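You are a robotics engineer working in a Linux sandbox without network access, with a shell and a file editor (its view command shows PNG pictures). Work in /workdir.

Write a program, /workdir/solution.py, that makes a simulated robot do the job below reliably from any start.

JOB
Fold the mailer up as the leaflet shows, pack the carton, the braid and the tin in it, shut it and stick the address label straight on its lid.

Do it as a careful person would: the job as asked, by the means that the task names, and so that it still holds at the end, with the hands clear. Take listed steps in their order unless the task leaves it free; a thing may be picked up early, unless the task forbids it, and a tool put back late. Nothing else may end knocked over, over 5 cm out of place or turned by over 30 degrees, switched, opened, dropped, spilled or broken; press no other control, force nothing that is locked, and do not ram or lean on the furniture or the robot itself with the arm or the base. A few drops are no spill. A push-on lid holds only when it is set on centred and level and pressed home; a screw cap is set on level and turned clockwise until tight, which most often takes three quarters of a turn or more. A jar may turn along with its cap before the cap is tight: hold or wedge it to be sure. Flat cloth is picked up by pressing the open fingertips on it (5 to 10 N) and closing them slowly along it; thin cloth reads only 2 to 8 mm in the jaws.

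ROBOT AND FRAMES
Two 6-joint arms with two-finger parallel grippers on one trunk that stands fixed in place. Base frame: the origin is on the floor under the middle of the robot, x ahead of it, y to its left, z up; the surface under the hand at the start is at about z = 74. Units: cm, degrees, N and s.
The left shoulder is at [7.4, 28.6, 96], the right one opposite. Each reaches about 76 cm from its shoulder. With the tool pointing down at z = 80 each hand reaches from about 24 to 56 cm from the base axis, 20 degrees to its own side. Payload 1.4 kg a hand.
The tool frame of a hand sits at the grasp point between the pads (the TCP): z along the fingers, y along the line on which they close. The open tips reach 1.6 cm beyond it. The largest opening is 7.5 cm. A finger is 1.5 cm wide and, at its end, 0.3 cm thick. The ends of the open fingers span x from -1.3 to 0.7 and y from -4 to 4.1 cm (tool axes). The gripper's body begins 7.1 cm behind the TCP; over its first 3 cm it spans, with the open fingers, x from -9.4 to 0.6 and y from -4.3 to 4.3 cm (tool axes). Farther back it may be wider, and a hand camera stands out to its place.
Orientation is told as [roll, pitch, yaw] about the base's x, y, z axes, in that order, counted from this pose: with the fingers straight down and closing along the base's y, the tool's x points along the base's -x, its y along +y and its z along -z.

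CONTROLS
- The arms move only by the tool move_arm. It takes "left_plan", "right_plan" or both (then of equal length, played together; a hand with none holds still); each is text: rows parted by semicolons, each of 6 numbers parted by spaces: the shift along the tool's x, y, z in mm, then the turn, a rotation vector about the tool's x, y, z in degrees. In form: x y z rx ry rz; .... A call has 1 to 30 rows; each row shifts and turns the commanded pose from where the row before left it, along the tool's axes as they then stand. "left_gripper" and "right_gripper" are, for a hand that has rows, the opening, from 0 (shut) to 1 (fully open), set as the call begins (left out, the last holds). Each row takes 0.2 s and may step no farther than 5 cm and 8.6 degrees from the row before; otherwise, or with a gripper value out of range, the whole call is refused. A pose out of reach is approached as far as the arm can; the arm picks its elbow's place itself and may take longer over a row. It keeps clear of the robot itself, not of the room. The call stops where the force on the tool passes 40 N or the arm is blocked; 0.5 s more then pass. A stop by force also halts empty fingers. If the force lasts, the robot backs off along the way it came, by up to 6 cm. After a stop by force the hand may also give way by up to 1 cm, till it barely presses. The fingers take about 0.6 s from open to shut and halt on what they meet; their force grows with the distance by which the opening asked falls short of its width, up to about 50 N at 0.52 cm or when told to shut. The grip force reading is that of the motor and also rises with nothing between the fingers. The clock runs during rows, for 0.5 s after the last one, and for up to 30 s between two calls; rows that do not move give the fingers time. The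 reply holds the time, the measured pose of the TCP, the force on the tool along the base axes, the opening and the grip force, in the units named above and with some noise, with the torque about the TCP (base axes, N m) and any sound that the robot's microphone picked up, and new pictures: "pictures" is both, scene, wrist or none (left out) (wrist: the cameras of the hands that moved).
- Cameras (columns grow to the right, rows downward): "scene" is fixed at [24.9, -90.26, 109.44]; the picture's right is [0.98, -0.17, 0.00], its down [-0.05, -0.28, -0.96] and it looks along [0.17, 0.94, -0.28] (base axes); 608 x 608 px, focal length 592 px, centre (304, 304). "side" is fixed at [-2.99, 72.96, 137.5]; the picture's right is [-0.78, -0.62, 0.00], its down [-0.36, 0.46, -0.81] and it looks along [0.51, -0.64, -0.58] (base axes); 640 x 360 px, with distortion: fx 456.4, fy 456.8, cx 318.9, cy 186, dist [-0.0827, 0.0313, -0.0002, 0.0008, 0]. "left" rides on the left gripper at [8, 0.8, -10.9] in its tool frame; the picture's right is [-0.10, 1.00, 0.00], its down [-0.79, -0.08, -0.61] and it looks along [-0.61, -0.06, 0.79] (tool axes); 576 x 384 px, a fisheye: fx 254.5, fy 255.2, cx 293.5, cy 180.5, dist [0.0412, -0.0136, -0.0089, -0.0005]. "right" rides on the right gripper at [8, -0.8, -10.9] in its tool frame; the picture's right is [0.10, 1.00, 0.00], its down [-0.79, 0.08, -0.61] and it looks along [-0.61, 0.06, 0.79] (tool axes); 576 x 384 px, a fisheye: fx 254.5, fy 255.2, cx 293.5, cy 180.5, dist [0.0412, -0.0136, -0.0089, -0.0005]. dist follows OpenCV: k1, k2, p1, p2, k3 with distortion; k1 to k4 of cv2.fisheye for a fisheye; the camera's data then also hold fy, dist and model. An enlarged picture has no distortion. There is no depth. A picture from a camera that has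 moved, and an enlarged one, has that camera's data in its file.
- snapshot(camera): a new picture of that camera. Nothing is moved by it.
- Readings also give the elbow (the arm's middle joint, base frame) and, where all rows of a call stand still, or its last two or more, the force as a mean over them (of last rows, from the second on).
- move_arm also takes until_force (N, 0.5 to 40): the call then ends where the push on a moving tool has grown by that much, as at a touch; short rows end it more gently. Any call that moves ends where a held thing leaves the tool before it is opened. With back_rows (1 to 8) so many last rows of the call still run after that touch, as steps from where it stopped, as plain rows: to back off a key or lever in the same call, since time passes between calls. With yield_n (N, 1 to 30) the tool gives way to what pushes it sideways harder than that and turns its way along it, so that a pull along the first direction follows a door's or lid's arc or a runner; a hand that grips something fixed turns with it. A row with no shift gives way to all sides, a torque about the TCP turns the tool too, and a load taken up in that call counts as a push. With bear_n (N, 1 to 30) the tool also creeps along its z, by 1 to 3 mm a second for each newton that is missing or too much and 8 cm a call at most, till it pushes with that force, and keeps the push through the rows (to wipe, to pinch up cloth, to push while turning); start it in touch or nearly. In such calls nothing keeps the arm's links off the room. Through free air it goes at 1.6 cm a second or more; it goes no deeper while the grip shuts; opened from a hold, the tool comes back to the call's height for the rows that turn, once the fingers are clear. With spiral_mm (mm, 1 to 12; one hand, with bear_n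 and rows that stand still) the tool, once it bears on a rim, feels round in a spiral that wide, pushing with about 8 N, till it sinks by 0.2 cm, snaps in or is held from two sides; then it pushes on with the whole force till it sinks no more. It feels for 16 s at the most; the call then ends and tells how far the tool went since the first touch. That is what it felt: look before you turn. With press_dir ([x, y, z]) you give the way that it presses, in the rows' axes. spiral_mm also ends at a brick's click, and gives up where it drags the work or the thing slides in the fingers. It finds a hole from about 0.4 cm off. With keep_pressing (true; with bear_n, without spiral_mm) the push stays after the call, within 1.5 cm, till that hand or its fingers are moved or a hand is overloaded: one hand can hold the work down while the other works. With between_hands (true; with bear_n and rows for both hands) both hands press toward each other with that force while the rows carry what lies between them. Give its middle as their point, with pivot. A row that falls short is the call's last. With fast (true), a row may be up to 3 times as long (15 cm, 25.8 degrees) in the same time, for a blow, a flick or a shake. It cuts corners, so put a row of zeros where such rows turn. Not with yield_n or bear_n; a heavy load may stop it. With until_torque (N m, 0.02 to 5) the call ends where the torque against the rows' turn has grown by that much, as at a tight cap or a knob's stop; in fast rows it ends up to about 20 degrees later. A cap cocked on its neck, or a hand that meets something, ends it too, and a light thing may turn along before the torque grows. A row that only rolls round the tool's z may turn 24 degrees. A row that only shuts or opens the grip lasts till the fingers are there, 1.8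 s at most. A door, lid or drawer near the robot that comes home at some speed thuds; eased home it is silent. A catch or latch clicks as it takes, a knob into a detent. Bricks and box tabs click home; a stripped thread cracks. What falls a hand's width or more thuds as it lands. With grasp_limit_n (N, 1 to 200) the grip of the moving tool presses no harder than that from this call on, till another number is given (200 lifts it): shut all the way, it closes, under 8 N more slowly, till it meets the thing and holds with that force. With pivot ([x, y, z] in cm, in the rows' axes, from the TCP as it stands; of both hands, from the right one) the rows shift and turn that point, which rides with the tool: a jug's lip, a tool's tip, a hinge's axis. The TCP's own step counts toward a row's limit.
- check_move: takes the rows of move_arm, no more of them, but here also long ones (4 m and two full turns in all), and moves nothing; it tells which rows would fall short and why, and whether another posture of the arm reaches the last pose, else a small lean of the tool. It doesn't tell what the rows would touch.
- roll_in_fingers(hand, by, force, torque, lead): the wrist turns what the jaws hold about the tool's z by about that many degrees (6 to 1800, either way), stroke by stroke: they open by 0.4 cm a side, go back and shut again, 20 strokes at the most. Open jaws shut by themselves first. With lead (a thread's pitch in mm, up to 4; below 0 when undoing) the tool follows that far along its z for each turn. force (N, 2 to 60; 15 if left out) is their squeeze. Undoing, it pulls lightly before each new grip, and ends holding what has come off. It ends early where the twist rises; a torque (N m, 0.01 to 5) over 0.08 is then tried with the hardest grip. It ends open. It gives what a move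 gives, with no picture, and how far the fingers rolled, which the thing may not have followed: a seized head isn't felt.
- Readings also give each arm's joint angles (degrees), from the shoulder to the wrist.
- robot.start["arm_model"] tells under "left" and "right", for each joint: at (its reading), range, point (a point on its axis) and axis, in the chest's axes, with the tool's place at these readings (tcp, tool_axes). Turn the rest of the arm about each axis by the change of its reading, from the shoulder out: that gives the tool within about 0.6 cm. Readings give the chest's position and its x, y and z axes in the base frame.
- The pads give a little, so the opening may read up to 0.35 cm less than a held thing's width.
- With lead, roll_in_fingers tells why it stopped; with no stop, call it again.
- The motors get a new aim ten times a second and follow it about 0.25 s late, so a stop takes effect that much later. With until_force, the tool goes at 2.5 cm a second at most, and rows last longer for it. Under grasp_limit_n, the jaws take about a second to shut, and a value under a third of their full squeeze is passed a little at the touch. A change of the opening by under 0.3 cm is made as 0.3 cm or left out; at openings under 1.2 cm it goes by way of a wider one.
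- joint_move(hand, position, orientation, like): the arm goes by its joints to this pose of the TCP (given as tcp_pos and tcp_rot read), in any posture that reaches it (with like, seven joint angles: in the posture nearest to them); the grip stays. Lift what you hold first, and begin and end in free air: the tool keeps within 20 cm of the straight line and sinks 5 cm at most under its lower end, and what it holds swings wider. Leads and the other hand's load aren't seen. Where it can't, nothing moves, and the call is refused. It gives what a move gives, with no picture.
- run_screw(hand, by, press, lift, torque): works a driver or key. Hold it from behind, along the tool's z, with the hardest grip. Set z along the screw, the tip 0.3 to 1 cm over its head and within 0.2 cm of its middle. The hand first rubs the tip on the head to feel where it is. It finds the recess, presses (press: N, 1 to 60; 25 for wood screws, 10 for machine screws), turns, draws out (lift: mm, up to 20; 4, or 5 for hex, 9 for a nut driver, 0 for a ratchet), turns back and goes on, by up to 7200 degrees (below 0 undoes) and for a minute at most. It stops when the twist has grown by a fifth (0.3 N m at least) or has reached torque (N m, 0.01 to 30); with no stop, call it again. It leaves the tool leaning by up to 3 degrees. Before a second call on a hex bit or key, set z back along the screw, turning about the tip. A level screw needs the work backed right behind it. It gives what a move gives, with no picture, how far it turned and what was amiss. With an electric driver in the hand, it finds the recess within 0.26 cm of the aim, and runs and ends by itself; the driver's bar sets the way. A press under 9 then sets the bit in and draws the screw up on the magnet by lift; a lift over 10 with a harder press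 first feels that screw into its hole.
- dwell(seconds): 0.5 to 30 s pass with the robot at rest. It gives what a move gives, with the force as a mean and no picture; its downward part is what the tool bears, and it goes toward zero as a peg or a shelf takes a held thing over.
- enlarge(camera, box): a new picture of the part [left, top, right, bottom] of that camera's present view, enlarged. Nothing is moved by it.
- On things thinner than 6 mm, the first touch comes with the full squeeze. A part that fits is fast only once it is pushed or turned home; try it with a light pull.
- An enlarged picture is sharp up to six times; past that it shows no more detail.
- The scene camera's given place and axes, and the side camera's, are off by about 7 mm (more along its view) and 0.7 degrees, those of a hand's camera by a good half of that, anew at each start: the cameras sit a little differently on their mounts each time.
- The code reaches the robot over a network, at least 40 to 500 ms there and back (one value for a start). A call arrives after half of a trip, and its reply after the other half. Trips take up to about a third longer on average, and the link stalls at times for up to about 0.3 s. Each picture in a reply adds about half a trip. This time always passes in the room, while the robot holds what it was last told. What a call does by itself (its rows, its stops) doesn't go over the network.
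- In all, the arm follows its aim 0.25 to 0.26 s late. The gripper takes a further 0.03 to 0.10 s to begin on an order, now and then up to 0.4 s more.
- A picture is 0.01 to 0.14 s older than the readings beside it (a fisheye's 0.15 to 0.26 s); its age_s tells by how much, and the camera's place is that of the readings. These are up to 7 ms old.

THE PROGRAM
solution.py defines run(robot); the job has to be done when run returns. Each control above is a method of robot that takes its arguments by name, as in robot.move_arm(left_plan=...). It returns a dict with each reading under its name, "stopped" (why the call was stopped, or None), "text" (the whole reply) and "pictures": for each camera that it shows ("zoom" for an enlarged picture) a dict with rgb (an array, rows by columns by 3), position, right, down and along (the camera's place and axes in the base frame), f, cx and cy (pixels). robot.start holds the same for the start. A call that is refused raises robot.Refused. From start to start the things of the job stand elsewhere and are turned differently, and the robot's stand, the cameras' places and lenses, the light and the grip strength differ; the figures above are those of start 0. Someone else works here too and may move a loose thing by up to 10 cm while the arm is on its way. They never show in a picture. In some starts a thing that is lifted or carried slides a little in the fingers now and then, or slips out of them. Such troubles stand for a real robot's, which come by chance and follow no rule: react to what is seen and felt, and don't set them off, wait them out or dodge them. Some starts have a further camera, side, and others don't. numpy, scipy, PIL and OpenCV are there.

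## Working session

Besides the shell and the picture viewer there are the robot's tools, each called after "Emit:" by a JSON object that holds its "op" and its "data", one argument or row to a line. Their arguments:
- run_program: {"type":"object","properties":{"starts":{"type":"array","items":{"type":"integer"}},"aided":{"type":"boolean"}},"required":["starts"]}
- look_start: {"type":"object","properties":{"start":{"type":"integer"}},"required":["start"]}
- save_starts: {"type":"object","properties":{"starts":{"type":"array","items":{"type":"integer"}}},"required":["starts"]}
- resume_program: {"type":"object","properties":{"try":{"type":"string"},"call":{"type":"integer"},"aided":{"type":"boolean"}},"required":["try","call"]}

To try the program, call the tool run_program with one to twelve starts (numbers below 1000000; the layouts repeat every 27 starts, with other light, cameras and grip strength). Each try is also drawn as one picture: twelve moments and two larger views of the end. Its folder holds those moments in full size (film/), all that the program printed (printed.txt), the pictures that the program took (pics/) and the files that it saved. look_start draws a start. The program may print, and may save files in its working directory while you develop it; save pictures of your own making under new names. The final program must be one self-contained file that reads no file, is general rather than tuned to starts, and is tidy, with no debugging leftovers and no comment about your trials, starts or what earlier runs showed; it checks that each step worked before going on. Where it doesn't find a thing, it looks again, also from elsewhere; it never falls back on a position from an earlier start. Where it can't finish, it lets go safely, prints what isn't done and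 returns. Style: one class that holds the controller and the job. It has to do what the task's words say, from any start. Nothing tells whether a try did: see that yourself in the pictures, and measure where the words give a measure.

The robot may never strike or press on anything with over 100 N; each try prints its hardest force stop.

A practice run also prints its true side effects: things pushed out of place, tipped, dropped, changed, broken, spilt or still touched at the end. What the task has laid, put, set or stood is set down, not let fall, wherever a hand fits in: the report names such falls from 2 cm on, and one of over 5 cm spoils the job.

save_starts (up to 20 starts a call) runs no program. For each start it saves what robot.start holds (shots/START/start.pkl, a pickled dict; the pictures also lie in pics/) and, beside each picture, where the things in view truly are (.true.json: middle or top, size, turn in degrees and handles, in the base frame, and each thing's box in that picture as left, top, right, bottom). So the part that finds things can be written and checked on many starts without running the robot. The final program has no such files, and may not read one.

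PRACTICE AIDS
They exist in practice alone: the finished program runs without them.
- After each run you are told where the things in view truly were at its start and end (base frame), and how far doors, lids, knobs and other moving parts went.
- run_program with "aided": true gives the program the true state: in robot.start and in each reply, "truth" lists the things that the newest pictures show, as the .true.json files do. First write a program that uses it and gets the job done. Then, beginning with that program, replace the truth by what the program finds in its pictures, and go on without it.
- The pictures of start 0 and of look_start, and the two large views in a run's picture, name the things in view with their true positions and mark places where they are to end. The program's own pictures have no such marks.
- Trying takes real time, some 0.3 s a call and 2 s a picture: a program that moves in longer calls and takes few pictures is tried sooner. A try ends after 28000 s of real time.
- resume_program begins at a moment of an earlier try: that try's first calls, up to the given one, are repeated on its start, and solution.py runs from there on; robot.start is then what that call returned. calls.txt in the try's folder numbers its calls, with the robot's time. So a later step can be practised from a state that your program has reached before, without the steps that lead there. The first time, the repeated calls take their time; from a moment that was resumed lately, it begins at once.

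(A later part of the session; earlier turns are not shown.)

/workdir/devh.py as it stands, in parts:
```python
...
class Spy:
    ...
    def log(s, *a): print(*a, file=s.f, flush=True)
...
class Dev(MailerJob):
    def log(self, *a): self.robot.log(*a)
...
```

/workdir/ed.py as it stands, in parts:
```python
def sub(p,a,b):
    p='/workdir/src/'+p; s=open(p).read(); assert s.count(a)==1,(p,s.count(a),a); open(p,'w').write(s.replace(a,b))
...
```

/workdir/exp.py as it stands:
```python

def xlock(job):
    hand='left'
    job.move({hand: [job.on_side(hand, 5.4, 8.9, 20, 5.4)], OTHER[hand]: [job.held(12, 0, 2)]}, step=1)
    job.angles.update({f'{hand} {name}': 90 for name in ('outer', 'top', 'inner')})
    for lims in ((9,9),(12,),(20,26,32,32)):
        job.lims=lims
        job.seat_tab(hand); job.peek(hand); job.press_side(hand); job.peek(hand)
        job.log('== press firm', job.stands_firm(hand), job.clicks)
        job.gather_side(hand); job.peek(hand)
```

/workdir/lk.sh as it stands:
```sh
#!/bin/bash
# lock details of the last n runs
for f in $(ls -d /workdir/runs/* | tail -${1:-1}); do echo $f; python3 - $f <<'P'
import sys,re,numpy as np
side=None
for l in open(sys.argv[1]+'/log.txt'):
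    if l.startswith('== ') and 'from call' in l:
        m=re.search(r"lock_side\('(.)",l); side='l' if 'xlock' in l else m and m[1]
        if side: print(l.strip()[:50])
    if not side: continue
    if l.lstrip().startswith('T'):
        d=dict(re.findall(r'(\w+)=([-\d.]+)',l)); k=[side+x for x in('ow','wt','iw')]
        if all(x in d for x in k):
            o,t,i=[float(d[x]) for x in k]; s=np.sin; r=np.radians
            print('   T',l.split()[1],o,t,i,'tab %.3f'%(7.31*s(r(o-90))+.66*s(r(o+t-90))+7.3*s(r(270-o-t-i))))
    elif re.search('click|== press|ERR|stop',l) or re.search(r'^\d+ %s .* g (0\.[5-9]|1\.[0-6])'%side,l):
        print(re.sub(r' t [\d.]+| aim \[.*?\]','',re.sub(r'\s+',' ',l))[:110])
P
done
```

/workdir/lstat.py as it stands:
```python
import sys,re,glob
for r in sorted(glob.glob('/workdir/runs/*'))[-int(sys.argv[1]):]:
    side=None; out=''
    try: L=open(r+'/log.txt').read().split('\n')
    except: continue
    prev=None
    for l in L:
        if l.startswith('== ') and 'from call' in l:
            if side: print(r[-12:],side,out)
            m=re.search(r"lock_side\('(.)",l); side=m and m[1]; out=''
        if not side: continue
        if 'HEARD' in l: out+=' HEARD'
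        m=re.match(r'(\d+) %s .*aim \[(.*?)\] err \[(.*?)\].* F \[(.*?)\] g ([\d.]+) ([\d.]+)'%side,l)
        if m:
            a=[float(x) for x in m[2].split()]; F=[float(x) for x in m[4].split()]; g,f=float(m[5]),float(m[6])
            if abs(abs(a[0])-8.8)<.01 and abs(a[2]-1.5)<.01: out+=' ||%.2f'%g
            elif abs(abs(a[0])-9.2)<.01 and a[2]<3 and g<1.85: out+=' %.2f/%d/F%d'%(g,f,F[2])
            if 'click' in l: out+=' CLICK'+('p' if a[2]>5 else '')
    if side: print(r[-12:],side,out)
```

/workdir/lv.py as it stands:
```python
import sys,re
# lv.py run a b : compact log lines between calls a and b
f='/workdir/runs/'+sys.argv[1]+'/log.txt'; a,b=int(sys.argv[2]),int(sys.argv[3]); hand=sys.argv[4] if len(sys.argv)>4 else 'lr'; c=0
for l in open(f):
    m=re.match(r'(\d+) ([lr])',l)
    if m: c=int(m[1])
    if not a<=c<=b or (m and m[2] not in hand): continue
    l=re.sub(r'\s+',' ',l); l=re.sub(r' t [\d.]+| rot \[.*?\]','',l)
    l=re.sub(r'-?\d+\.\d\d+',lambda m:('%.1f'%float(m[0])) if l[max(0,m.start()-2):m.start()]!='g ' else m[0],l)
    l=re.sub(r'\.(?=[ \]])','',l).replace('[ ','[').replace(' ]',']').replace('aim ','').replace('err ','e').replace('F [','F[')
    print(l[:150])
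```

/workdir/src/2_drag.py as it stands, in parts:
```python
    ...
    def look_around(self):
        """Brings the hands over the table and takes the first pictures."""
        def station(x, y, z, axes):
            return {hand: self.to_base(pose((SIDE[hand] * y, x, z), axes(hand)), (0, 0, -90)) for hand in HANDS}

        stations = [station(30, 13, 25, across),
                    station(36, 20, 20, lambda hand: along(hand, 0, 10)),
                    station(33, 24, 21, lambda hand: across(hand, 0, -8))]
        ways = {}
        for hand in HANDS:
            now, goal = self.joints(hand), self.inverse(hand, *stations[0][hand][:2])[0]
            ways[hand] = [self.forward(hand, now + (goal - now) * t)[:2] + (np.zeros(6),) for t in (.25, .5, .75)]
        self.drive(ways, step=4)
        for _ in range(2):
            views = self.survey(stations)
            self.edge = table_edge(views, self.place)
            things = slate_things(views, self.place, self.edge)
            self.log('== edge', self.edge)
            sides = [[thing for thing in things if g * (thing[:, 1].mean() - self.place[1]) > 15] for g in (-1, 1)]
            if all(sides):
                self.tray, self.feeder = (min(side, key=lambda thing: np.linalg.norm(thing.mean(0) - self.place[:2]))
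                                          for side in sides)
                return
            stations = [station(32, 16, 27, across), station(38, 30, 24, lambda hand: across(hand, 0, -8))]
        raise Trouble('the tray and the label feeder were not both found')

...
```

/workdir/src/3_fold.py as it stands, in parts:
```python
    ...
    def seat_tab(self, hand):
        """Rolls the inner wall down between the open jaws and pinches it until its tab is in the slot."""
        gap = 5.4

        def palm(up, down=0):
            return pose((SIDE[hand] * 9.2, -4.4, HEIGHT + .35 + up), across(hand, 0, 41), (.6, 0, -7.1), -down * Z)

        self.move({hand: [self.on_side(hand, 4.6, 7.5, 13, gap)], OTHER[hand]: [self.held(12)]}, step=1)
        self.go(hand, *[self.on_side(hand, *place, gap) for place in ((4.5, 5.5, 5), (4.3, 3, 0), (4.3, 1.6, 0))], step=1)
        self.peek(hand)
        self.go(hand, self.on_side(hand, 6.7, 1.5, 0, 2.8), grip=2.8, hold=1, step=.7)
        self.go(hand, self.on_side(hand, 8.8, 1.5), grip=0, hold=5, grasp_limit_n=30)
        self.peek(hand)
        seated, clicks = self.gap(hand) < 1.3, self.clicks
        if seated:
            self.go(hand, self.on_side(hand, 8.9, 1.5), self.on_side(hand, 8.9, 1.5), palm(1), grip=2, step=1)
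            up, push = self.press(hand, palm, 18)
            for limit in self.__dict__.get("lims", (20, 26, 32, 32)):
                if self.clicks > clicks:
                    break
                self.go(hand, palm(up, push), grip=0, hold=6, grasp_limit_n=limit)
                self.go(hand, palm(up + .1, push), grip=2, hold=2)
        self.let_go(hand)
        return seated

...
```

Emit:
{"op": "resume_program", "data": {
  "try": "084_start68",
  "call": 315,
  "aided": true
}}

```text
start 68: the program ran to its end; ended at 797 s after 110 calls; force stops 0; side effects: parcel tray was pushed out of place; parcel right side is still touched; parcel right inner is still touched; parcel left side is still touched; picture: runs/086_start68/film.png
truly, at the start (base frame, cm): mailer middle [50.5, 2.5, 74.1], turned -32.0 degrees; carton middle [45.1, -41.5, 75.2], turned -22.0 degrees; mailer inside top [50.7, 2.8, 74.3], turned -32.0 degrees; braid middle [48.5, -34.0, 75.2], turned -29.0 degrees; tin middle [52.0, -26.5, 75.2], turned -17.0 degrees; address label middle [54.5, 37.3, 81.5], turned -85.0 degrees; label feeder middle [58.5, 37.7, 77.7], turned -85.0 degrees; order tray middle [48.5, -34.0, 74.6], turned -25.0 degrees; mailer left inner wall middle [32.9, 13.7, 74.1], turned to 0.0 degrees (shut 90.0, open 0.0); mailer left lid wing middle [50.6, 23.0, 74.1], turned to 0.0 degrees (shut 90.0, open 0.0); mailer left back ear middle [45.6, 15.9, 74.1], turned to 0.0 degrees (shut 90.0, open 0.0); mailer left wall top middle [36.2, 11.6, 74.1], turned to 0.0 degrees (shut 90.0, open 0.0); mailer left outer wall middle [39.5, 9.5, 74.1], turned to -0.0 degrees (shut 90.0, open 0.0)
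truly, at the end (base frame, cm): mailer middle [39.0, 0.1, 74.1], turned -89.0 degrees; carton middle [42.8, -47.2, 75.2], turned -12.0 degrees; braid middle [45.0, -39.2, 75.2], turned -19.0 degrees; tin middle [47.2, -31.2, 75.2], turned -7.0 degrees; address label middle [54.5, 37.3, 81.5], turned -85.0 degrees; mailer right inner wall middle [39.2, -8.5, 77.8], turned to 86.3 degrees (shut 90.0, open 0.0); mailer right outer wall middle [39.2, -9.2, 77.8], turned to 90.3 degrees (shut 90.0, open 0.0); mailer left wall top middle [38.8, 9.1, 81.4], turned to 93.6 degrees (shut 90.0, open 0.0); mailer right front ear middle [36.3, -8.9, 77.7], turned to 89.9 degrees (shut 90.0, open 0.0); mailer right wall top middle [39.2, -8.8, 81.4], turned to 94.1 degrees (shut 90.0, open 0.0); mailer left inner wall middle [38.8, 8.8, 77.8], turned to 85.8 degrees (shut 90.0, open 0.0); mailer left outer wall middle [38.8, 9.5, 77.8], turned to 89.7 degrees (shut 90.0, open 0.0); mailer left front ear middle [35.9, 9.1, 77.7], turned to 90.0 degrees (shut 90.0, open 0.0); mailer left back ear middle [41.7, 9.2, 77.7], turned to 90.0 degrees (shut 90.0, open 0.0); mailer left lid wing middle [44.0, 11.1, 86.3], turned to 0.1 degrees (shut 90.0, open 0.0); mailer front wall middle [33.8, 0.0, 77.8], turned to 89.4 degrees (shut 90.0, open 0.0)
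truly, parts that move: mailer left inner wall turns from 90 (shut) to 0 (open) degrees: 0 at the start, 0 to 109.3 on the way, 85.8 at the end; mailer left lid wing turns from 90 (shut) to 0 (open) degrees: 0 at the start, 0 to 0.1 on the way, 0.1 at the end; mailer left back ear turns from 90 (shut) to 0 (open) degrees: 0 at the start, 0 to 92.1 on the way, 90 at the end; mailer left wall top turns from 90 (shut) to 0 (open) degrees: 0 at the start, 0 to 99.2 on the way, 93.6 at the end; mailer left outer wall turns from 90 (shut) to 0 (open) degrees: -0 at the start, -0 to 90.4 on the way, 89.7 at the end; mailer right inner wall turns from 90 (shut) to 0 (open) degrees: 87.4 at the start, 86.2 to 87.4 on the way, 86.3 at the end; mailer right outer wall turns from 90 (shut) to 0 (open) degrees: 90.3 at the start, 90.3 to 90.3 on the way, 90.3 at the end; mailer right front ear turns from 90 (shut) to 0 (open) degrees: 89.9 at the start, 89.9 to 89.9 on the way, 89.9 at the end
```

```bash
cd /workdir && sed -i "s/m=re.search(r\"lock_side\\\\('(.)\",l); side=m and m\[1\]/m=re.search(r\"lock_side\\\\('(.)\",l); side='l' if 'xlock' in l else m and m[1]/" lk.sh && ./lk.sh | cut -c1-100 | sed -E 's/ rot \[[^]]*\]//' | head -70; grep -h HEARD runs/086*/log.txt
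```

```text
/workdir/runs/086_start68
== xlock(job) from call 315 real 0
   T 319 90.3 99.2 42.0 tab 5.234
322 l err [-0.06 0.51 0.27] F [-0. 1. 6.] g 0.86 30.7 
   T 323 90.1 70.8 109.3 tab 0.611
== press l 18 up 0.77 felt 15 in 3 
328 l err [ 0.02 -0.18 -0.33] F [ 1. 2. 10.] g 0.88 27.7 
329 l err [ 0.15 -0.24 -0.45] F [ 1. -0. 6.] g 1.96 0.0 click 
   T 332 89.7 82.0 97.4 tab 0.729
== press l 22 up -0.09 felt 25 in 4 
== press firm True 2 
   T 349 89.7 88.0 91.4 tab 0.736
   T 352 89.6 88.0 91.4 tab 0.736
354 l err [-0.24 0.05 -0. ] F [3. 3. 0.] g 0.88 31.0 
   T 355 90.2 88.3 92.1 tab 0.609
== press l 18 up 0.50 felt 18 in 3 
360 l err [ 0.14 -0.01 -0.2 ] F [-1. 0. 16.] g 0.92 22.1 
   T 364 89.6 91.3 88.2 tab 0.724
== press l 22 up -0.07 felt 23 in 6 
== press firm True 2 
   T 383 89.9 90.5 88.9 tab 0.736
   T 386 89.6 90.4 89.0 tab 0.736
388 l err [-0.27 0.04 -0.05] F [1. 1. 0.] g 0.88 34.5 
   T 389 90.3 90.1 90.3 tab 0.609
== press l 18 up 0.40 felt 21 in 5 
396 l err [-0.07 0.18 -0.14] F [-1. -3. 20.] g 0.92 22.9 
398 l err [-0.05 0.2 -0.1 ] F [-2. -3. 20.] g 0.9 33.3 
400 l err [-0.03 0.17 -0.08] F [ 0. 1. 16.] g 0.9 30.3 
402 l err [-0.05 0.15 -0.11] F [ 2. 2. 17.] g 0.88 30.0 
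   T 406 89.6 93.2 86.3 tab 0.723
== press l 22 up -0.29 felt 25 in 5 
== press firm True 2 
   T 424 89.7 93.6 85.8 tab 0.735
```

```bash
cd /workdir && python3 - <<'E'
from ed import *
sub('3_fold.py','self.__dict__.get("lims", (20, 26, 32, 32))','(18, 24, 30, 30)')
sub('2_drag.py','''                                          for side in sides)
''','''                                          for side in sides)
                self.log('== things', self.tray.mean(0), self.feeder.mean(0))
''')
open('exp.py','w').write('')
E
cat sm.py
./b.sh "$(cat stages1.txt)"
```

```text
"""compact summary of the last n runs (or named)"""
import sys,re,glob,numpy as np
a=sys.argv[1:] or ['1']
runs=sorted(glob.glob('/workdir/runs/*'))[-int(a[0]):] if a[0].isdigit() else ['/workdir/runs/'+x for x in a]
num=lambda s:[float(x) for x in re.findall(r'-?\d+\.?\d*(?:e-?\d+)?',s)]
for d in runs:
    out=[];T={};tp=None;offs=[];cur='';notes=[];c0=0;P=[]
    def flush(c):
        if cur: out.append(f'{cur}@{c0}'+(':'+','.join(notes) if notes else ''))
    for l in open(d+'/log.txt'):
        s=l.strip()
        if s.startswith('T '):
            now=dict((k,float(v)) for k,v in re.findall(r'(\w+)=([-\d.]+)',s)); T.update(now); m=re.search(r'\[\[.*',s); tp=num(m[0]) if m else None
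            if cur.startswith('lock'):
                h=cur[-1]
                if h+'wt' in now: notes.append('%.0f'%now[h+'wt'])
            if cur.startswith('stand') and 'fw' in now and (not notes or notes[-1]!='%.0f'%now['fw']): notes.append('%.0f'%now['fw'])
            if cur.startswith('raise') and 'bw' in now: notes.append('%.0f'%now['bw'])
            if tp and tp[4]>2: notes.append('TILT%d'%tp[4])
        elif 'from call' in s:
            flush(0); n=s.split()[1].replace('job.',''); cur=re.sub(r"\('(.).*",r'_\1',n).replace('crease_','').replace('_wall','').replace('_side',''); c0=int(s.split()[4]); notes=[]
        elif s.startswith('== loc'):
            v=num(s)
            if tp: offs.append((cur,v[1]-tp[0],v[2]-tp[1],v[3]-tp[3]))
            if (m:=re.search(r"'tuck': (\d+)",s)): notes.append('tuck%s/%.0f'%(m[1],T.get('tf',0)))
            m=re.search(r"'(left|right) (back|front) ear': (\d+)",s)
            if m and notes[-1:]!=[n1:='%s/%.0f'%(m[3],T.get(m[1][0]+m[2][0]+'e',0))]: notes.append(n1)
        elif s.startswith('view '):
            if num(s)[1]<.8 or num(s)[0]<90: notes.append('V%d/%.2f'%tuple(num(s)))
        elif s.startswith('== agree'):
            if num(s)[0]<.86: notes.append('AGREE%.2f'%num(s)[0])
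        elif s.startswith('== cal'):
            v=num(s)
            if v[1]>1.5 or v[0]%2: notes.append('CAL%d/%.1f'%(v[0],v[1]))
        elif s.startswith('== goal'): notes.append('('+' '.join('%g'%x for x in num(s))+')')
        elif s.startswith('== good'): w=s.split()[2]; notes.append(w[0]+'%.0f'%(num(s)[-1]*10)+('(%.1f)'%num(s)[-2] if abs(num(s)[-2]-.4)>.35 else ''))
        elif s.startswith('== inside'): v=num(s); notes.append('IN(%.1f %.1f %s%.1f)'%(v[0],v[1],'' if 'tin' in s else '%.0f '%((v[2]+90)%180-90),v[3]))
        elif s.startswith('== tuck'): notes.append('tuck%s/%.0f'%(s.split()[2],T.get('tf',0)))
        elif s.startswith('== lid'): notes.append('lid%s/%.0f'%(s.split()[2],T.get('l',0)))
        elif s.startswith('== label'): notes.append('L%.0f'%(num(s)[3]*10))
        elif s.startswith('== plan'): v=num(s.replace('float64','')); notes.append('plan(%.1f %g %g %g)'%tuple(v[:4]))
        elif s.startswith('== held'): notes.append('held(%.1f %.1f %.2f)'%tuple(num(s)))
        elif s.startswith('== stuck'): v=num(s); notes.append('stuck(%.1f %.2f)'%(v[2]-(tp[3] if tp else 0),v[3]))
        elif s.startswith('== press'):
            v=num(s)
            if abs(v[2]-v[0])>5 or v[3]>8: notes.append('PRESS%g/%g/%.1f'%(v[0],v[2],v[1]))
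        elif s.startswith('== end'): flush(0); cur=''; out.append('END '+' '.join(s.split()[4:]))
        elif s.startswith('ERR'): notes.append(s[:400])
        elif s.startswith('=='): notes.append(s[3:60])
        else:
            if 'stopped' in s or 'short' in s or 'left the' in s: notes.append('STOP'+s.split()[0]+s.split()[1])
            if 'click' in s and notes[-1:]!=['click']: notes.append('click')
            if 'thud' in s or 'crack' in s: notes.append('THUD'+s.split()[0])
    print('#',d.split('/')[-1],' '.join(out))
    if offs:
        o=np.array([x[1:] for x in offs]); m=np.median(o,0); e=np.abs(o-m)
        print('  off',np.round(m,1),*['%s(%.1f %.1f %.1f)'%(x[0],*(y-m)) for x,y,z in zip(offs,o,e) if z[0]>.55 or z[1]>.55 or z[2]>1.6])
```

Emit:
{"op": "run_program", "data": {
  "starts": [130,95,141,169,198,227,255,283]
}}

```text
start 130: the program ran to its end; ended at 699 s after 363 calls; force stops 0; side effects: parcel label is still touched; picture: runs/087_start130/film.png
truly, at the start (base frame, cm): mailer middle [42.3, -17.4, 74.1], turned -111.0 degrees; carton middle [45.1, -43.8, 75.2], turned -108.0 degrees; mailer inside top [42.7, -17.5, 74.3], turned -111.0 degrees; braid middle [52.8, -46.7, 75.2], turned -115.0 degrees; tin middle [60.5, -49.7, 75.2], turned -103.0 degrees; address label middle [44.3, 24.7, 81.5], turned -58.0 degrees; mailer left front ear middle [38.4, -3.7, 74.1], turned to -0.0 degrees (shut 90.0, open 0.0); mailer front wall middle [34.2, -14.2, 74.1], turned to -0.0 degrees (shut 90.0, open 0.0); mailer left outer wall middle [47.1, -5.3, 74.1], turned to -0.0 degrees (shut 90.0, open 0.0); mailer left wall top middle [48.6, -1.6, 74.1], turned to 0.0 degrees (shut 90.0, open 0.0); mailer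 left inner wall middle [50.0, 2.0, 74.1], turned to 0.0 degrees (shut 90.0, open 0.0); mailer right front ear middle [30.2, -24.7, 74.1], turned to -0.0 degrees (shut 90.0, open 0.0); mailer left back ear middle [54.5, -10.1, 74.1], turned to 0.0 degrees (shut 90.0, open 0.0); mailer right outer wall middle [37.6, -29.5, 74.1], turned to -0.0 degrees (shut 90.0, open 0.0); mailer back wall middle [50.6, -20.6, 74.1], turned to -0.0 degrees (shut 90.0, open 0.0); mailer right inner wall middle [34.7, -36.8, 74.1], turned to 0.0 degrees (shut 90.0, open 0.0)
truly, at the end (base frame, cm): mailer middle [41.9, -10.3, 74.1], turned -84.0 degrees; carton middle [42.4, -7.8, 75.1], turned 6.0 degrees; mailer inside top [42.3, -10.2, 74.3], turned -84.0 degrees; braid middle [42.8, -13.7, 75.1], turned -176.0 degrees; tin middle [42.5, -7.6, 76.7], turned -85.0 degrees; address label middle [42.5, -12.8, 81.6], turned -85.0 degrees; mailer lid middle [41.9, -10.3, 81.2], turned to 91.5 degrees (shut 90.0, open 0.0); mailer right wall top middle [42.8, -19.3, 81.5], turned to 86.8 degrees (shut 90.0, open 0.0); mailer back wall middle [46.9, -9.8, 77.8], turned to 91.0 degrees (shut 90.0, open 0.0); mailer right lid wing middle [42.9, -17.8, 78.6], turned to 103.0 degrees (shut 90.0, open 0.0); mailer right back ear middle [45.6, -19.0, 77.6], turned to 89.5 degrees (shut 90.0, open 0.0); mailer right inner wall middle [42.7, -18.9, 77.9], turned to 92.6 degrees (shut 90.0, open 0.0); mailer front wall middle [36.7, -10.8, 77.8], turned to 89.3 degrees (shut 90.0, open 0.0); mailer tuck flap middle [37.0, -10.8, 77.7], turned to 88.1 degrees (shut 90.0, open 0.0); mailer right outer wall middle [42.8, -19.6, 77.8], turned to 89.6 degrees (shut 90.0, open 0.0); mailer right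 front ear middle [39.9, -19.6, 77.7], turned to 89.5 degrees (shut 90.0, open 0.0)
truly, parts that move: mailer left front ear turns from 90 (shut) to 0 (open) degrees: -0 at the start, -27.9 to 172 on the way, 89.5 at the end; mailer front wall turns from 90 (shut) to 0 (open) degrees: -0 at the start, -0 to 147.2 on the way, 89.3 at the end; mailer left outer wall turns from 90 (shut) to 0 (open) degrees: -0 at the start, -0 to 90.4 on the way, 89.6 at the end; mailer left wall top turns from 90 (shut) to 0 (open) degrees: 0 at the start, 0 to 99 on the way, 87.2 at the end; mailer left inner wall turns from 90 (shut) to 0 (open) degrees: 0 at the start, 0 to 109.5 on the way, 92.2 at the end; mailer right front ear turns from 90 (shut) to 0 (open) degrees: -0 at the start, -27.9 to 172 on the way, 89.5 at the end; mailer left back ear turns from 90 (shut) to 0 (open) degrees: 0 at the start, 0 to 172 on the way, 89.5 at the end; mailer right outer wall turns from 90 (shut) to 0 (open) degrees: -0 at the start, -0 to 90.4 on the way, 89.6 at the end

start 95: the program ran to its end; ended at 811 s after 370 calls; force stops 0; side effects: parcel label is still touched; picture: runs/087_start95/film.png
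truly, at the start (base frame, cm): mailer middle [50.5, 2.5, 74.1], turned -32.0 degrees; carton middle [45.1, -41.5, 75.2], turned -22.0 degrees; mailer inside top [50.7, 2.8, 74.3], turned -32.0 degrees; braid middle [48.5, -34.0, 75.2], turned -29.0 degrees; tin middle [52.0, -26.5, 75.2], turned -17.0 degrees; address label middle [54.5, 37.3, 81.5], turned -85.0 degrees; mailer left front ear middle [36.3, 1.2, 74.1], turned to -0.0 degrees (shut 90.0, open 0.0); mailer left inner wall middle [32.9, 13.7, 74.1], turned to 0.0 degrees (shut 90.0, open 0.0); mailer left wall top middle [36.2, 11.6, 74.1], turned to 0.0 degrees (shut 90.0, open 0.0); mailer left outer wall middle [39.5, 9.5, 74.1], turned to -0.0 degrees (shut 90.0, open 0.0); mailer front wall middle [45.8, -4.9, 74.1], turned to 0.0 degrees (shut 90.0, open 0.0); mailer left back ear middle [45.6, 15.9, 74.1], turned to 0.0 degrees (shut 90.0, open 0.0); mailer back wall middle [55.2, 10.0, 74.1], turned to -0.0 degrees (shut 90.0, open 0.0); mailer left lid wing middle [50.6, 23.0, 74.1], turned to 0.0 degrees (shut 90.0, open 0.0); order tray middle [48.5, -34.0, 74.6], turned -25.0 degrees; mailer right front ear middle [55.4, -10.8, 74.1], turned to -0.0 degrees (shut 90.0, open 0.0)
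truly, at the end (base frame, cm): mailer middle [42.5, 1.7, 74.1], turned -79.0 degrees; carton middle [42.1, 4.1, 75.1], turned 7.0 degrees; mailer inside top [42.9, 1.8, 74.3], turned -79.0 degrees; braid middle [43.3, -1.7, 75.1], turned 11.0 degrees; tin middle [41.9, 3.8, 76.7], turned 4.0 degrees; address label middle [43.7, -0.5, 81.6], turned -78.0 degrees; mailer lid middle [42.5, 1.7, 81.2], turned to 91.5 degrees (shut 90.0, open 0.0); mailer right wall top middle [44.3, -7.1, 81.5], turned to 87.3 degrees (shut 90.0, open 0.0); mailer right lid wing middle [44.2, -5.7, 78.6], turned to 103.1 degrees (shut 90.0, open 0.0); mailer back wall middle [47.5, 2.7, 77.8], turned to 91.1 degrees (shut 90.0, open 0.0); mailer right back ear middle [47.0, -6.6, 77.6], turned to 89.5 degrees (shut 90.0, open 0.0); mailer right inner wall middle [44.2, -6.8, 77.9], turned to 92.1 degrees (shut 90.0, open 0.0); mailer right outer wall middle [44.3, -7.5, 77.8], turned to 89.6 degrees (shut 90.0, open 0.0); mailer right front ear middle [41.4, -7.7, 77.7], turned to 89.5 degrees (shut 90.0, open 0.0); mailer tuck flap middle [37.7, 0.7, 77.7], turned to 88.1 degrees (shut 90.0, open 0.0); mailer front wall middle [37.4, 0.7, 77.8], turned to 89.3 degrees (shut 90.0, open 0.0)
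truly, parts that move: mailer left front ear turns from 90 (shut) to 0 (open) degrees: -0 at the start, -29.2 to 172 on the way, 89.5 at the end; mailer left inner wall turns from 90 (shut) to 0 (open) degrees: 0 at the start, 0 to 110.8 on the way, 91.5 at the end; mailer left wall top turns from 90 (shut) to 0 (open) degrees: 0 at the start, 0 to 98.4 on the way, 87.9 at the end; mailer left outer wall turns from 90 (shut) to 0 (open) degrees: -0 at the start, -0 to 90.5 on the way, 89.6 at the end; mailer front wall turns from 90 (shut) to 0 (open) degrees: 0 at the start, 0 to 147.5 on the way, 89.3 at the end; mailer left back ear turns from 90 (shut) to 0 (open) degrees: 0 at the start, 0 to 172 on the way, 89.5 at the end; mailer back wall turns from 90 (shut) to 0 (open) degrees: -0 at the start, -0 to 91.1 on the way, 91.1 at the end; mailer left lid wing turns from 90 (shut) to 0 (open) degrees: 0 at the start, -0.1 to 172 on the way, 103.2 at the end

start 141: the program ran to its end; ended at 664 s after 363 calls; force stops 0; side effects: parcel label is still touched; picture: runs/087_start141/film.png
truly, at the start (base frame, cm): mailer middle [37.8, 10.0, 74.1], turned -97.0 degrees; carton middle [36.6, -29.6, 75.2], turned -86.0 degrees; mailer inside top [38.2, 9.9, 74.3], turned -97.0 degrees; braid middle [44.8, -29.5, 75.2], turned -93.0 degrees; tin middle [53.1, -29.4, 75.2], turned -81.0 degrees; address label middle [45.1, 37.5, 81.5], turned -62.0 degrees; mailer front wall middle [29.1, 11.1, 74.1], turned to -0.0 degrees (shut 90.0, open 0.0); mailer left front ear middle [30.6, 22.2, 74.1], turned to -0.0 degrees (shut 90.0, open 0.0); mailer right front ear middle [27.8, -0.1, 74.1], turned to -0.0 degrees (shut 90.0, open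 0.0); mailer left outer wall middle [39.4, 22.9, 74.1], turned to -0.0 degrees (shut 90.0, open 0.0); mailer back wall middle [46.6, 8.9, 74.1], turned to -0.0 degrees (shut 90.0, open 0.0); mailer right outer wall middle [36.2, -2.9, 74.1], turned to -0.0 degrees (shut 90.0, open 0.0); mailer left wall top middle [39.9, 26.8, 74.1], turned to 0.0 degrees (shut 90.0, open 0.0); mailer left back ear middle [47.8, 20.1, 74.1], turned to 0.0 degrees (shut 90.0, open 0.0); mailer right wall top middle [35.7, -6.9, 74.1], turned to 0.0 degrees (shut 90.0, open 0.0); mailer left inner wall middle [40.3, 30.7, 74.1], turned to 0.0 degrees (shut 90.0, open 0.0)
truly, at the end (base frame, cm): mailer middle [41.8, -0.1, 74.1], turned -81.0 degrees; mailer inside top [42.2, 0.0, 74.3], turned -81.0 degrees; braid middle [42.9, -3.4, 75.1], turned -173.0 degrees; tin middle [42.6, 2.3, 76.7], turned -82.0 degrees; address label middle [42.7, -2.3, 81.7], turned -81.0 degrees; mailer lid middle [41.8, -0.1, 81.2], turned to 91.5 degrees (shut 90.0, open 0.0); mailer right wall top middle [43.2, -9.0, 81.5], turned to 87.3 degrees (shut 90.0, open 0.0); mailer back wall middle [46.8, 0.7, 77.8], turned to 91.1 degrees (shut 90.0, open 0.0); mailer right lid wing middle [43.2, -7.5, 78.6], turned to 103.0 degrees (shut 90.0, open 0.0); mailer right back ear middle [46.0, -8.5, 77.6], turned to 89.5 degrees (shut 90.0, open 0.0); mailer right outer wall middle [43.2, -9.3, 77.8], turned to 89.6 degrees (shut 90.0, open 0.0); mailer right front ear middle [40.3, -9.4, 77.7], turned to 89.5 degrees (shut 90.0, open 0.0); mailer tuck flap middle [37.0, -0.8, 77.7], turned to 88.1 degrees (shut 90.0, open 0.0); mailer front wall middle [36.7, -0.9, 77.8], turned to 89.3 degrees (shut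 90.0, open 0.0); mailer left lid wing middle [40.9, 7.5, 78.6], turned to 103.2 degrees (shut 90.0, open 0.0); mailer left wall top middle [40.4, 8.8, 81.5], turned to 87.7 degrees (shut 90.0, open 0.0)
truly, parts that move: mailer front wall turns from 90 (shut) to 0 (open) degrees: -0 at the start, -0 to 147 on the way, 89.3 at the end; mailer left front ear turns from 90 (shut) to 0 (open) degrees: -0 at the start, -27.9 to 172 on the way, 89.5 at the end; mailer right front ear turns from 90 (shut) to 0 (open) degrees: -0 at the start, -27.9 to 172 on the way, 89.5 at the end; mailer left outer wall turns from 90 (shut) to 0 (open) degrees: -0 at the start, -0 to 90.4 on the way, 89.6 at the end; mailer back wall turns from 90 (shut) to 0 (open) degrees: -0 at the start, -0 to 91.1 on the way, 91.1 at the end; mailer right outer wall turns from 90 (shut) to 0 (open) degrees: -0 at the start, -0 to 90.4 on the way, 89.6 at the end; mailer left wall top turns from 90 (shut) to 0 (open) degrees: 0 at the start, 0 to 99 on the way, 87.7 at the end; mailer left back ear turns from 90 (shut) to 0 (open) degrees: 0 at the start, 0 to 172 on the way, 89.5 at the end

start 169: the program ran to its end; ended at 554 s after 332 calls; force stops 0; side effects: none; picture: runs/087_start169/film.png
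truly, at the start (base frame, cm): mailer middle [33.7, 1.6, 74.1], turned -82.0 degrees; carton middle [42.6, -32.0, 75.2], turned 92.0 degrees; mailer inside top [34.1, 1.6, 74.3], turned -82.0 degrees; braid middle [34.4, -31.8, 75.2], turned 85.0 degrees; tin middle [26.1, -31.6, 75.2], turned 97.0 degrees; address label middle [36.9, 37.2, 81.5], turned -68.0 degrees; mailer front wall middle [25.0, 0.4, 74.1], turned to -0.0 degrees (shut 90.0, open 0.0); mailer left front ear middle [23.7, 11.6, 74.1], turned to -0.0 degrees (shut 90.0, open 0.0); mailer left outer wall middle [32.0, 14.5, 74.1], turned to -0.0 degrees (shut 90.0, open 0.0); mailer right inner wall middle [36.5, -19.1, 74.1], turned to 0.0 degrees (shut 90.0, open 0.0); order tray middle [34.4, -31.8, 74.6], turned 89.0 degrees; mailer right wall top middle [36.0, -15.3, 74.1], turned to 0.0 degrees (shut 90.0, open 0.0); mailer right front ear middle [26.6, -10.7, 74.1], turned to -0.0 degrees (shut 90.0, open 0.0); mailer back wall middle [42.5, 2.7, 74.1], turned to -0.0 degrees (shut 90.0, open 0.0); mailer left wall top middle [31.5, 18.4, 74.1], turned to 0.0 degrees (shut 90.0, open 0.0); mailer right outer wall middle [35.4, -11.3, 74.1], turned to -0.0 degrees (shut 90.0, open 0.0)
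truly, at the end (base frame, cm): mailer middle [43.1, -5.9, 74.1], turned -90.0 degrees; carton middle [44.3, -3.4, 75.1], turned 178.0 degrees; mailer inside top [43.5, -5.9, 74.3], turned -90.0 degrees; braid middle [43.8, -9.4, 75.1], turned 178.0 degrees; tin middle [26.1, -31.6, 75.2], turned 97.0 degrees; address label middle [36.9, 37.2, 81.5], turned -68.0 degrees; mailer right wall top middle [43.1, -14.9, 81.5], turned to 87.3 degrees (shut 90.0, open 0.0); mailer right lid wing middle [48.4, -16.8, 86.3], turned to 0.1 degrees (shut 90.0, open 0.0); mailer right front ear middle [40.2, -14.9, 77.7], turned to 89.5 degrees (shut 90.0, open 0.0); mailer left lid wing middle [48.5, 4.9, 86.3], turned to 0.1 degrees (shut 90.0, open 0.0); mailer right outer wall middle [43.1, -15.3, 77.8], turned to 89.6 degrees (shut 90.0, open 0.0); mailer right inner wall middle [43.1, -14.6, 77.9], turned to 92.1 degrees (shut 90.0, open 0.0); mailer left wall top middle [43.2, 3.1, 81.5], turned to 88.0 degrees (shut 90.0, open 0.0); mailer right back ear middle [46.0, -14.9, 77.7], turned to 89.5 degrees (shut 90.0, open 0.0); mailer left front ear middle [40.2, 3.1, 77.7], turned to 89.5 degrees (shut 90.0, open 0.0); mailer left outer wall middle [43.2, 3.4, 77.8], turned to 89.6 degrees (shut 90.0, open 0.0)
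truly, parts that move: mailer front wall turns from 90 (shut) to 0 (open) degrees: -0 at the start, -0 to 145.4 on the way, 89.2 at the end; mailer left front ear turns from 90 (shut) to 0 (open) degrees: -0 at the start, -24.3 to 172 on the way, 89.5 at the end; mailer left outer wall turns from 90 (shut) to 0 (open) degrees: -0 at the start, -0 to 90.4 on the way, 89.6 at the end; mailer right inner wall turns from 90 (shut) to 0 (open) degrees: 0 at the start, 0 to 110.2 on the way, 92.1 at the end; mailer right wall top turns from 90 (shut) to 0 (open) degrees: 0 at the start, 0 to 98.5 on the way, 87.3 at the end; mailer right front ear turns from 90 (shut) to 0 (open) degrees: -0 at the start, -24.3 to 172 on the way, 89.5 at the end; mailer back wall turns from 90 (shut) to 0 (open) degrees: -0 at the start, -0 to 89.2 on the way, 89.2 at the end; mailer left wall top turns from 90 (shut) to 0 (open) degrees: 0 at the start, 0 to 98.8 on the way, 88 at the end

start 198: the program ran to its end; ended at 501 s after 292 calls; force stops 0; side effects: none; picture: runs/087_start198/film.png
truly, at the start (base frame, cm): mailer middle [42.6, -3.6, 74.1], turned -108.0 degrees; carton middle [48.4, -42.0, 75.2], turned 94.0 degrees; mailer inside top [43.0, -3.7, 74.3], turned -108.0 degrees; braid middle [40.2, -42.1, 75.2], turned 87.0 degrees; tin middle [31.9, -42.2, 75.2], turned 99.0 degrees; address label middle [44.7, 29.9, 81.5], turned -89.0 degrees; mailer right inner wall middle [36.0, -23.4, 74.1], turned to 0.0 degrees (shut 90.0, open 0.0); order tray middle [40.2, -42.1, 74.6], turned 91.0 degrees; mailer right wall top middle [37.3, -19.7, 74.1], turned to 0.0 degrees (shut 90.0, open 0.0); label feeder middle [48.8, 30.0, 77.7],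 turned -89.0 degrees; mailer right outer wall middle [38.5, -15.9, 74.1], turned to -0.0 degrees (shut 90.0, open 0.0); mailer right front ear middle [30.9, -11.5, 74.1], turned to -0.0 degrees (shut 90.0, open 0.0); mailer right back ear middle [47.3, -17.0, 74.1], turned to 0.0 degrees (shut 90.0, open 0.0); mailer right lid wing middle [55.7, -19.4, 74.1], turned to 0.0 degrees (shut 90.0, open 0.0); mailer left inner wall middle [49.3, 16.2, 74.1], turned to 0.0 degrees (shut 90.0, open 0.0); mailer left front ear middle [38.0, 9.9, 74.1], turned to -0.0 degrees (shut 90.0, open 0.0)
truly, at the end (base frame, cm): mailer middle [40.5, -5.9, 74.2], turned -93.0 degrees; carton middle [48.4, -42.0, 75.2], turned 94.0 degrees; mailer inside top [40.9, -5.9, 74.3], turned -93.0 degrees; braid middle [40.2, -42.1, 75.2], turned 87.0 degrees; tin middle [31.9, -42.2, 75.2], turned 99.0 degrees; address label middle [44.7, 29.9, 81.5], turned -89.0 degrees; order tray middle [40.2, -42.1, 74.6], turned 91.0 degrees; mailer left lid wing middle [46.4, 4.7, 86.3], turned to 0.0 degrees (shut 90.0, open 0.0); mailer left wall top middle [41.0, 3.1, 81.4], turned to 94.8 degrees (shut 90.0, open 0.0); mailer left front ear middle [38.1, 3.3, 77.7], turned to 89.5 degrees (shut 90.0, open 0.0); mailer left outer wall middle [41.0, 3.5, 77.8], turned to 89.6 degrees (shut 90.0, open 0.0); mailer left inner wall middle [41.0, 2.7, 77.8], turned to 84.6 degrees (shut 90.0, open 0.0); mailer left back ear middle [43.9, 3.0, 77.7], turned to 89.5 degrees (shut 90.0, open 0.0); mailer tuck flap middle [46.0, -6.2, 94.7], turned to 0.0 degrees (shut 90.0, open 0.0); label feeder middle [48.8, 30.0, 77.7], turned -89.0 degrees; mailer lid middle [45.9, -6.2, 86.4], turned to 0.0 degrees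 (shut 90.0, open 0.0)
truly, parts that move: mailer right inner wall turns from 90 (shut) to 0 (open) degrees: 0 at the start, 0 to 111.1 on the way, 88 at the end; mailer right wall top turns from 90 (shut) to 0 (open) degrees: 0 at the start, 0 to 98.3 on the way, 91.5 at the end; mailer right outer wall turns from 90 (shut) to 0 (open) degrees: -0 at the start, -0 to 90.5 on the way, 89.6 at the end; mailer right front ear turns from 90 (shut) to 0 (open) degrees: -0 at the start, -29.3 to 172 on the way, 89.5 at the end; mailer right back ear turns from 90 (shut) to 0 (open) degrees: 0 at the start, 0 to 172 on the way, 89.5 at the end; mailer right lid wing turns from 90 (shut) to 0 (open) degrees: 0 at the start, 0 to 0.2 on the way, 0.2 at the end; mailer left inner wall turns from 90 (shut) to 0 (open) degrees: 0 at the start, 0 to 110.8 on the way, 84.6 at the end; mailer left front ear turns from 90 (shut) to 0 (open) degrees: -0 at the start, -29.3 to 172 on the way, 89.5 at the end

start 227: the program ran to its end; ended at 686 s after 373 calls; force stops 0; side effects: parcel label is still touched; picture: runs/087_start227/film.png
truly, at the start (base frame, cm): mailer middle [42.0, -1.5, 74.1], turned -145.0 degrees; carton middle [36.0, -42.5, 75.2], turned -90.0 degrees; mailer inside top [42.2, -1.8, 74.3], turned -145.0 degrees; braid middle [44.2, -43.0, 75.2], turned -97.0 degrees; tin middle [52.5, -43.5, 75.2], turned -85.0 degrees; address label middle [48.8, 30.5, 81.5], turned -83.0 degrees; label feeder middle [52.8, 31.0, 77.7], turned -83.0 degrees; order tray middle [44.2, -43.0, 74.6], turned -93.0 degrees; mailer left front ear middle [46.2, 12.1, 74.1], turned to -0.0 degrees (shut 90.0, open 0.0); mailer front wall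 middle [36.9, 5.7, 74.1], turned to 0.0 degrees (shut 90.0, open 0.0); mailer right lid wing middle [43.0, -21.9, 74.1], turned to 0.0 degrees (shut 90.0, open 0.0); mailer right inner wall middle [24.9, -13.5, 74.1], turned to -0.0 degrees (shut 90.0, open 0.0)
truly, at the end (base frame, cm): mailer middle [41.2, -5.2, 74.1], turned -85.0 degrees; carton middle [41.6, -2.4, 75.1], turned 5.0 degrees; mailer inside top [41.6, -5.2, 74.3], turned -85.0 degrees; braid middle [41.6, -8.6, 75.1], turned 5.0 degrees; tin middle [41.3, -2.8, 76.7], turned -70.0 degrees; address label middle [41.8, -7.8, 81.7], turned -85.0 degrees; mailer lid middle [41.2, -5.2, 81.2], turned to 91.5 degrees (shut 90.0, open 0.0); mailer right wall top middle [41.9, -14.2, 81.5], turned to 87.6 degrees (shut 90.0, open 0.0); mailer back wall middle [46.2, -4.8, 77.8], turned to 91.1 degrees (shut 90.0, open 0.0); mailer right lid wing middle [42.0, -12.8, 78.6], turned to 103.0 degrees (shut 90.0, open 0.0); mailer right back ear middle [44.7, -14.0, 77.6], turned to 89.5 degrees (shut 90.0, open 0.0); mailer right inner wall middle [41.9, -13.9, 77.9], turned to 91.9 degrees (shut 90.0, open 0.0); mailer right outer wall middle [41.9, -14.6, 77.8], turned to 89.6 degrees (shut 90.0, open 0.0); mailer right front ear middle [39.0, -14.5, 77.7], turned to 89.5 degrees (shut 90.0, open 0.0); mailer tuck flap middle [36.3, -5.6, 77.7], turned to 88.1 degrees (shut 90.0, open 0.0); mailer front wall middle [36.0, -5.7, 77.8], turned to 89.3 degrees (shut 90.0, open 0.0)
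truly, parts that move: mailer left front ear turns from 90 (shut) to 0 (open) degrees: -0 at the start, -37.3 to 172 on the way, 89.5 at the end; mailer front wall turns from 90 (shut) to 0 (open) degrees: 0 at the start, 0 to 149.3 on the way, 89.3 at the end; mailer right lid wing turns from 90 (shut) to 0 (open) degrees: 0 at the start, 0 to 172 on the way, 103 at the end; mailer right inner wall turns from 90 (shut) to 0 (open) degrees: -0 at the start, -0 to 110.9 on the way, 91.9 at the end; mailer right back ear turns from 90 (shut) to 0 (open) degrees: 0 at the start, 0 to 172 on the way, 89.5 at the end; mailer right wall top turns from 90 (shut) to 0 (open) degrees: -0 at the start, -0 to 98.6 on the way, 87.6 at the end; mailer right outer wall turns from 90 (shut) to 0 (open) degrees: -0 at the start, -0 to 90.5 on the way, 89.6 at the end; mailer lid turns from 90 (shut) to 0 (open) degrees: -0 at the start, -1 to 91.5 on the way, 91.5 at the end

start 255: the program ran to its end; ended at 755 s after 365 calls; force stops 0; side effects: none; picture: runs/087_start255/film.png
truly, at the start (base frame, cm): mailer middle [34.4, -2.3, 74.1], turned -75.0 degrees; carton middle [28.1, -40.4, 75.2], turned -91.0 degrees; mailer inside top [34.8, -2.2, 74.3], turned -75.0 degrees; braid middle [36.3, -41.0, 75.2], turned -98.0 degrees; tin middle [44.6, -41.6, 75.2], turned -86.0 degrees; address label middle [37.8, 32.8, 81.5], turned -59.0 degrees; mailer left front ear middle [23.1, 6.2, 74.1], turned to -0.0 degrees (shut 90.0, open 0.0); mailer front wall middle [26.0, -4.7, 74.1], turned to -0.0 degrees (shut 90.0, open 0.0); mailer left outer wall middle [31.0, 10.2, 74.1], turned to -0.0 degrees (shut 90.0, open 0.0); mailer left wall top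 middle [29.9, 14.0, 74.1], turned to 0.0 degrees (shut 90.0, open 0.0); mailer left back ear middle [39.8, 10.8, 74.1], turned to 0.0 degrees (shut 90.0, open 0.0); mailer left inner wall middle [28.9, 17.8, 74.1], turned to 0.0 degrees (shut 90.0, open 0.0); mailer back wall middle [42.9, 0.0, 74.1], turned to -0.0 degrees (shut 90.0, open 0.0); mailer right front ear middle [29.0, -15.5, 74.1], turned to -0.0 degrees (shut 90.0, open 0.0); mailer right outer wall middle [37.8, -14.9, 74.1], turned to -0.0 degrees (shut 90.0, open 0.0); mailer right inner wall middle [39.9, -22.5, 74.1], turned to 0.0 degrees (shut 90.0, open 0.0)
truly, at the end (base frame, cm): mailer middle [40.7, -11.2, 74.1], turned -88.0 degrees; carton middle [41.3, -8.7, 75.1], turned 2.0 degrees; mailer inside top [41.1, -11.2, 74.3], turned -88.0 degrees; braid middle [40.9, -14.6, 75.1], turned 2.0 degrees; tin middle [41.2, -9.0, 76.7], turned -54.0 degrees; address label middle [41.6, -14.1, 81.4], turned -88.0 degrees; mailer right wall top middle [41.0, -20.2, 81.5], turned to 87.8 degrees (shut 90.0, open 0.0); mailer right front ear middle [38.1, -20.3, 77.7], turned to 89.5 degrees (shut 90.0, open 0.0); mailer right lid wing middle [41.2, -18.8, 78.6], turned to 103.1 degrees (shut 90.0, open 0.0); mailer right outer wall middle [41.0, -20.5, 77.8], turned to 89.6 degrees (shut 90.0, open 0.0); mailer right inner wall middle [41.0, -19.8, 77.9], turned to 91.6 degrees (shut 90.0, open 0.0); mailer right back ear middle [43.8, -20.1, 77.6], turned to 89.5 degrees (shut 90.0, open 0.0); mailer left wall top middle [40.4, -2.2, 81.5], turned to 89.1 degrees (shut 90.0, open 0.0); mailer lid middle [40.7, -11.2, 81.2], turned to 91.5 degrees (shut 90.0, open 0.0); mailer left outer wall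 middle [40.4, -1.8, 77.8], turned to 89.6 degrees (shut 90.0, open 0.0); mailer left front ear middle [37.5, -2.3, 77.7], turned to 89.5 degrees (shut 90.0, open 0.0)
truly, parts that move: mailer left front ear turns from 90 (shut) to 0 (open) degrees: -0 at the start, -28.5 to 172 on the way, 89.5 at the end; mailer front wall turns from 90 (shut) to 0 (open) degrees: -0 at the start, -0 to 147.4 on the way, 89.3 at the end; mailer left outer wall turns from 90 (shut) to 0 (open) degrees: -0 at the start, -0 to 90.4 on the way, 89.6 at the end; mailer left wall top turns from 90 (shut) to 0 (open) degrees: 0 at the start, 0 to 99.1 on the way, 89.1 at the end; mailer left back ear turns from 90 (shut) to 0 (open) degrees: 0 at the start, 0 to 172 on the way, 89.5 at the end; mailer left inner wall turns from 90 (shut) to 0 (open) degrees: 0 at the start, 0 to 109.4 on the way, 90.3 at the end; mailer back wall turns from 90 (shut) to 0 (open) degrees: -0 at the start, -0 to 91.1 on the way, 91 at the end; mailer right front ear turns from 90 (shut) to 0 (open) degrees: -0 at the start, -28.5 to 172 on the way, 89.5 at the end

start 283: the program ran to its end; ended at 678 s after 364 calls; force stops 0; side effects: parcel right side is still touched; parcel left side is still touched; picture: runs/087_start283/film.png
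truly, at the start (base frame, cm): mailer middle [42.8, 3.0, 74.1], turned -132.0 degrees; carton middle [35.4, -37.0, 75.2], turned -101.0 degrees; mailer inside top [43.1, 2.8, 74.3], turned -132.0 degrees; braid middle [43.3, -39.0, 75.2], turned -108.0 degrees; tin middle [51.4, -41.1, 75.2], turned -96.0 degrees; address label middle [41.6, 35.9, 81.5], turned -123.0 degrees; mailer front wall middle [36.3, 8.9, 74.1], turned to 0.0 degrees (shut 90.0, open 0.0); mailer right front ear middle [28.8, 0.5, 74.1], turned to -0.0 degrees (shut 90.0, open 0.0); mailer left front ear middle [44.0, 17.2, 74.1], turned to -0.0 degrees (shut 90.0, open 0.0); mailer right outer wall middle [34.1, -6.6, 74.1], turned to -0.0 degrees (shut 90.0, open 0.0); mailer right wall top middle [31.4, -9.5, 74.1], turned to 0.0 degrees (shut 90.0, open 0.0); mailer left outer wall middle [51.6, 12.7, 74.1], turned to -0.0 degrees (shut 90.0, open 0.0); mailer back wall middle [49.4, -2.9, 74.1], turned to -0.0 degrees (shut 90.0, open 0.0); mailer right inner wall middle [28.8, -12.4, 74.1], turned to 0.0 degrees (shut 90.0, open 0.0); mailer right back ear middle [41.7, -11.1, 74.1], turned to 0.0 degrees (shut 90.0, open 0.0); mailer left wall top middle [54.2, 15.6, 74.1], turned to 0.0 degrees (shut 90.0, open 0.0)
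truly, at the end (base frame, cm): mailer middle [45.2, -10.7, 74.2], turned -110.0 degrees; carton middle [46.6, -8.7, 75.1], turned -21.0 degrees; mailer inside top [45.6, -10.9, 74.3], turned -110.0 degrees; braid middle [44.2, -14.3, 75.2], turned 159.0 degrees; tin middle [46.4, -9.0, 76.7], turned -103.0 degrees; address label middle [41.6, 35.9, 81.5], turned -123.0 degrees; mailer left outer wall middle [48.5, -2.0, 77.8], turned to 90.3 degrees (shut 90.0, open 0.0); mailer right outer wall middle [42.0, -19.4, 77.9], turned to 90.3 degrees (shut 90.0, open 0.0); mailer left inner wall middle [48.2, -2.7, 77.9], turned to 89.5 degrees (shut 90.0, open 0.0); mailer right inner wall middle [42.3, -18.8, 78.0], turned to 92.7 degrees (shut 90.0, open 0.0); mailer right front ear middle [39.4, -18.1, 77.8], turned to 90.0 degrees (shut 90.0, open 0.0); mailer left lid wing middle [48.1, -3.7, 78.6], turned to 103.2 degrees (shut 90.0, open 0.0); mailer right lid wing middle [42.8, -17.9, 78.7], turned to 102.9 degrees (shut 90.0, open 0.0); mailer left wall top middle [48.3, -2.3, 81.5], turned to 90.0 degrees (shut 90.0, open 0.0); mailer left front ear middle [45.6, -1.3, 77.7], turned to 90.0 degrees (shut 90.0, open 0.0); mailer left back ear middle [51.0, -3.3, 77.6], turned to 90.0 degrees (shut 90.0, open 0.0)
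truly, parts that move: mailer front wall turns from 90 (shut) to 0 (open) degrees: 0 at the start, 0 to 148.2 on the way, 89.3 at the end; mailer right front ear turns from 90 (shut) to 0 (open) degrees: -0 at the start, -32.4 to 172 on the way, 90 at the end; mailer left front ear turns from 90 (shut) to 0 (open) degrees: -0 at the start, -32.4 to 172 on the way, 90 at the end; mailer right outer wall turns from 90 (shut) to 0 (open) degrees: -0 at the start, -0 to 90.4 on the way, 90.3 at the end; mailer right wall top turns from 90 (shut) to 0 (open) degrees: 0 at the start, 0 to 98 on the way, 86.7 at the end; mailer left outer wall turns from 90 (shut) to 0 (open) degrees: -0 at the start, -0 to 90.4 on the way, 90.3 at the end; mailer back wall turns from 90 (shut) to 0 (open) degrees: -0 at the start, -0 to 91.1 on the way, 91.1 at the end; mailer right inner wall turns from 90 (shut) to 0 (open) degrees: 0 at the start, 0 to 110.1 on the way, 92.7 at the end
```

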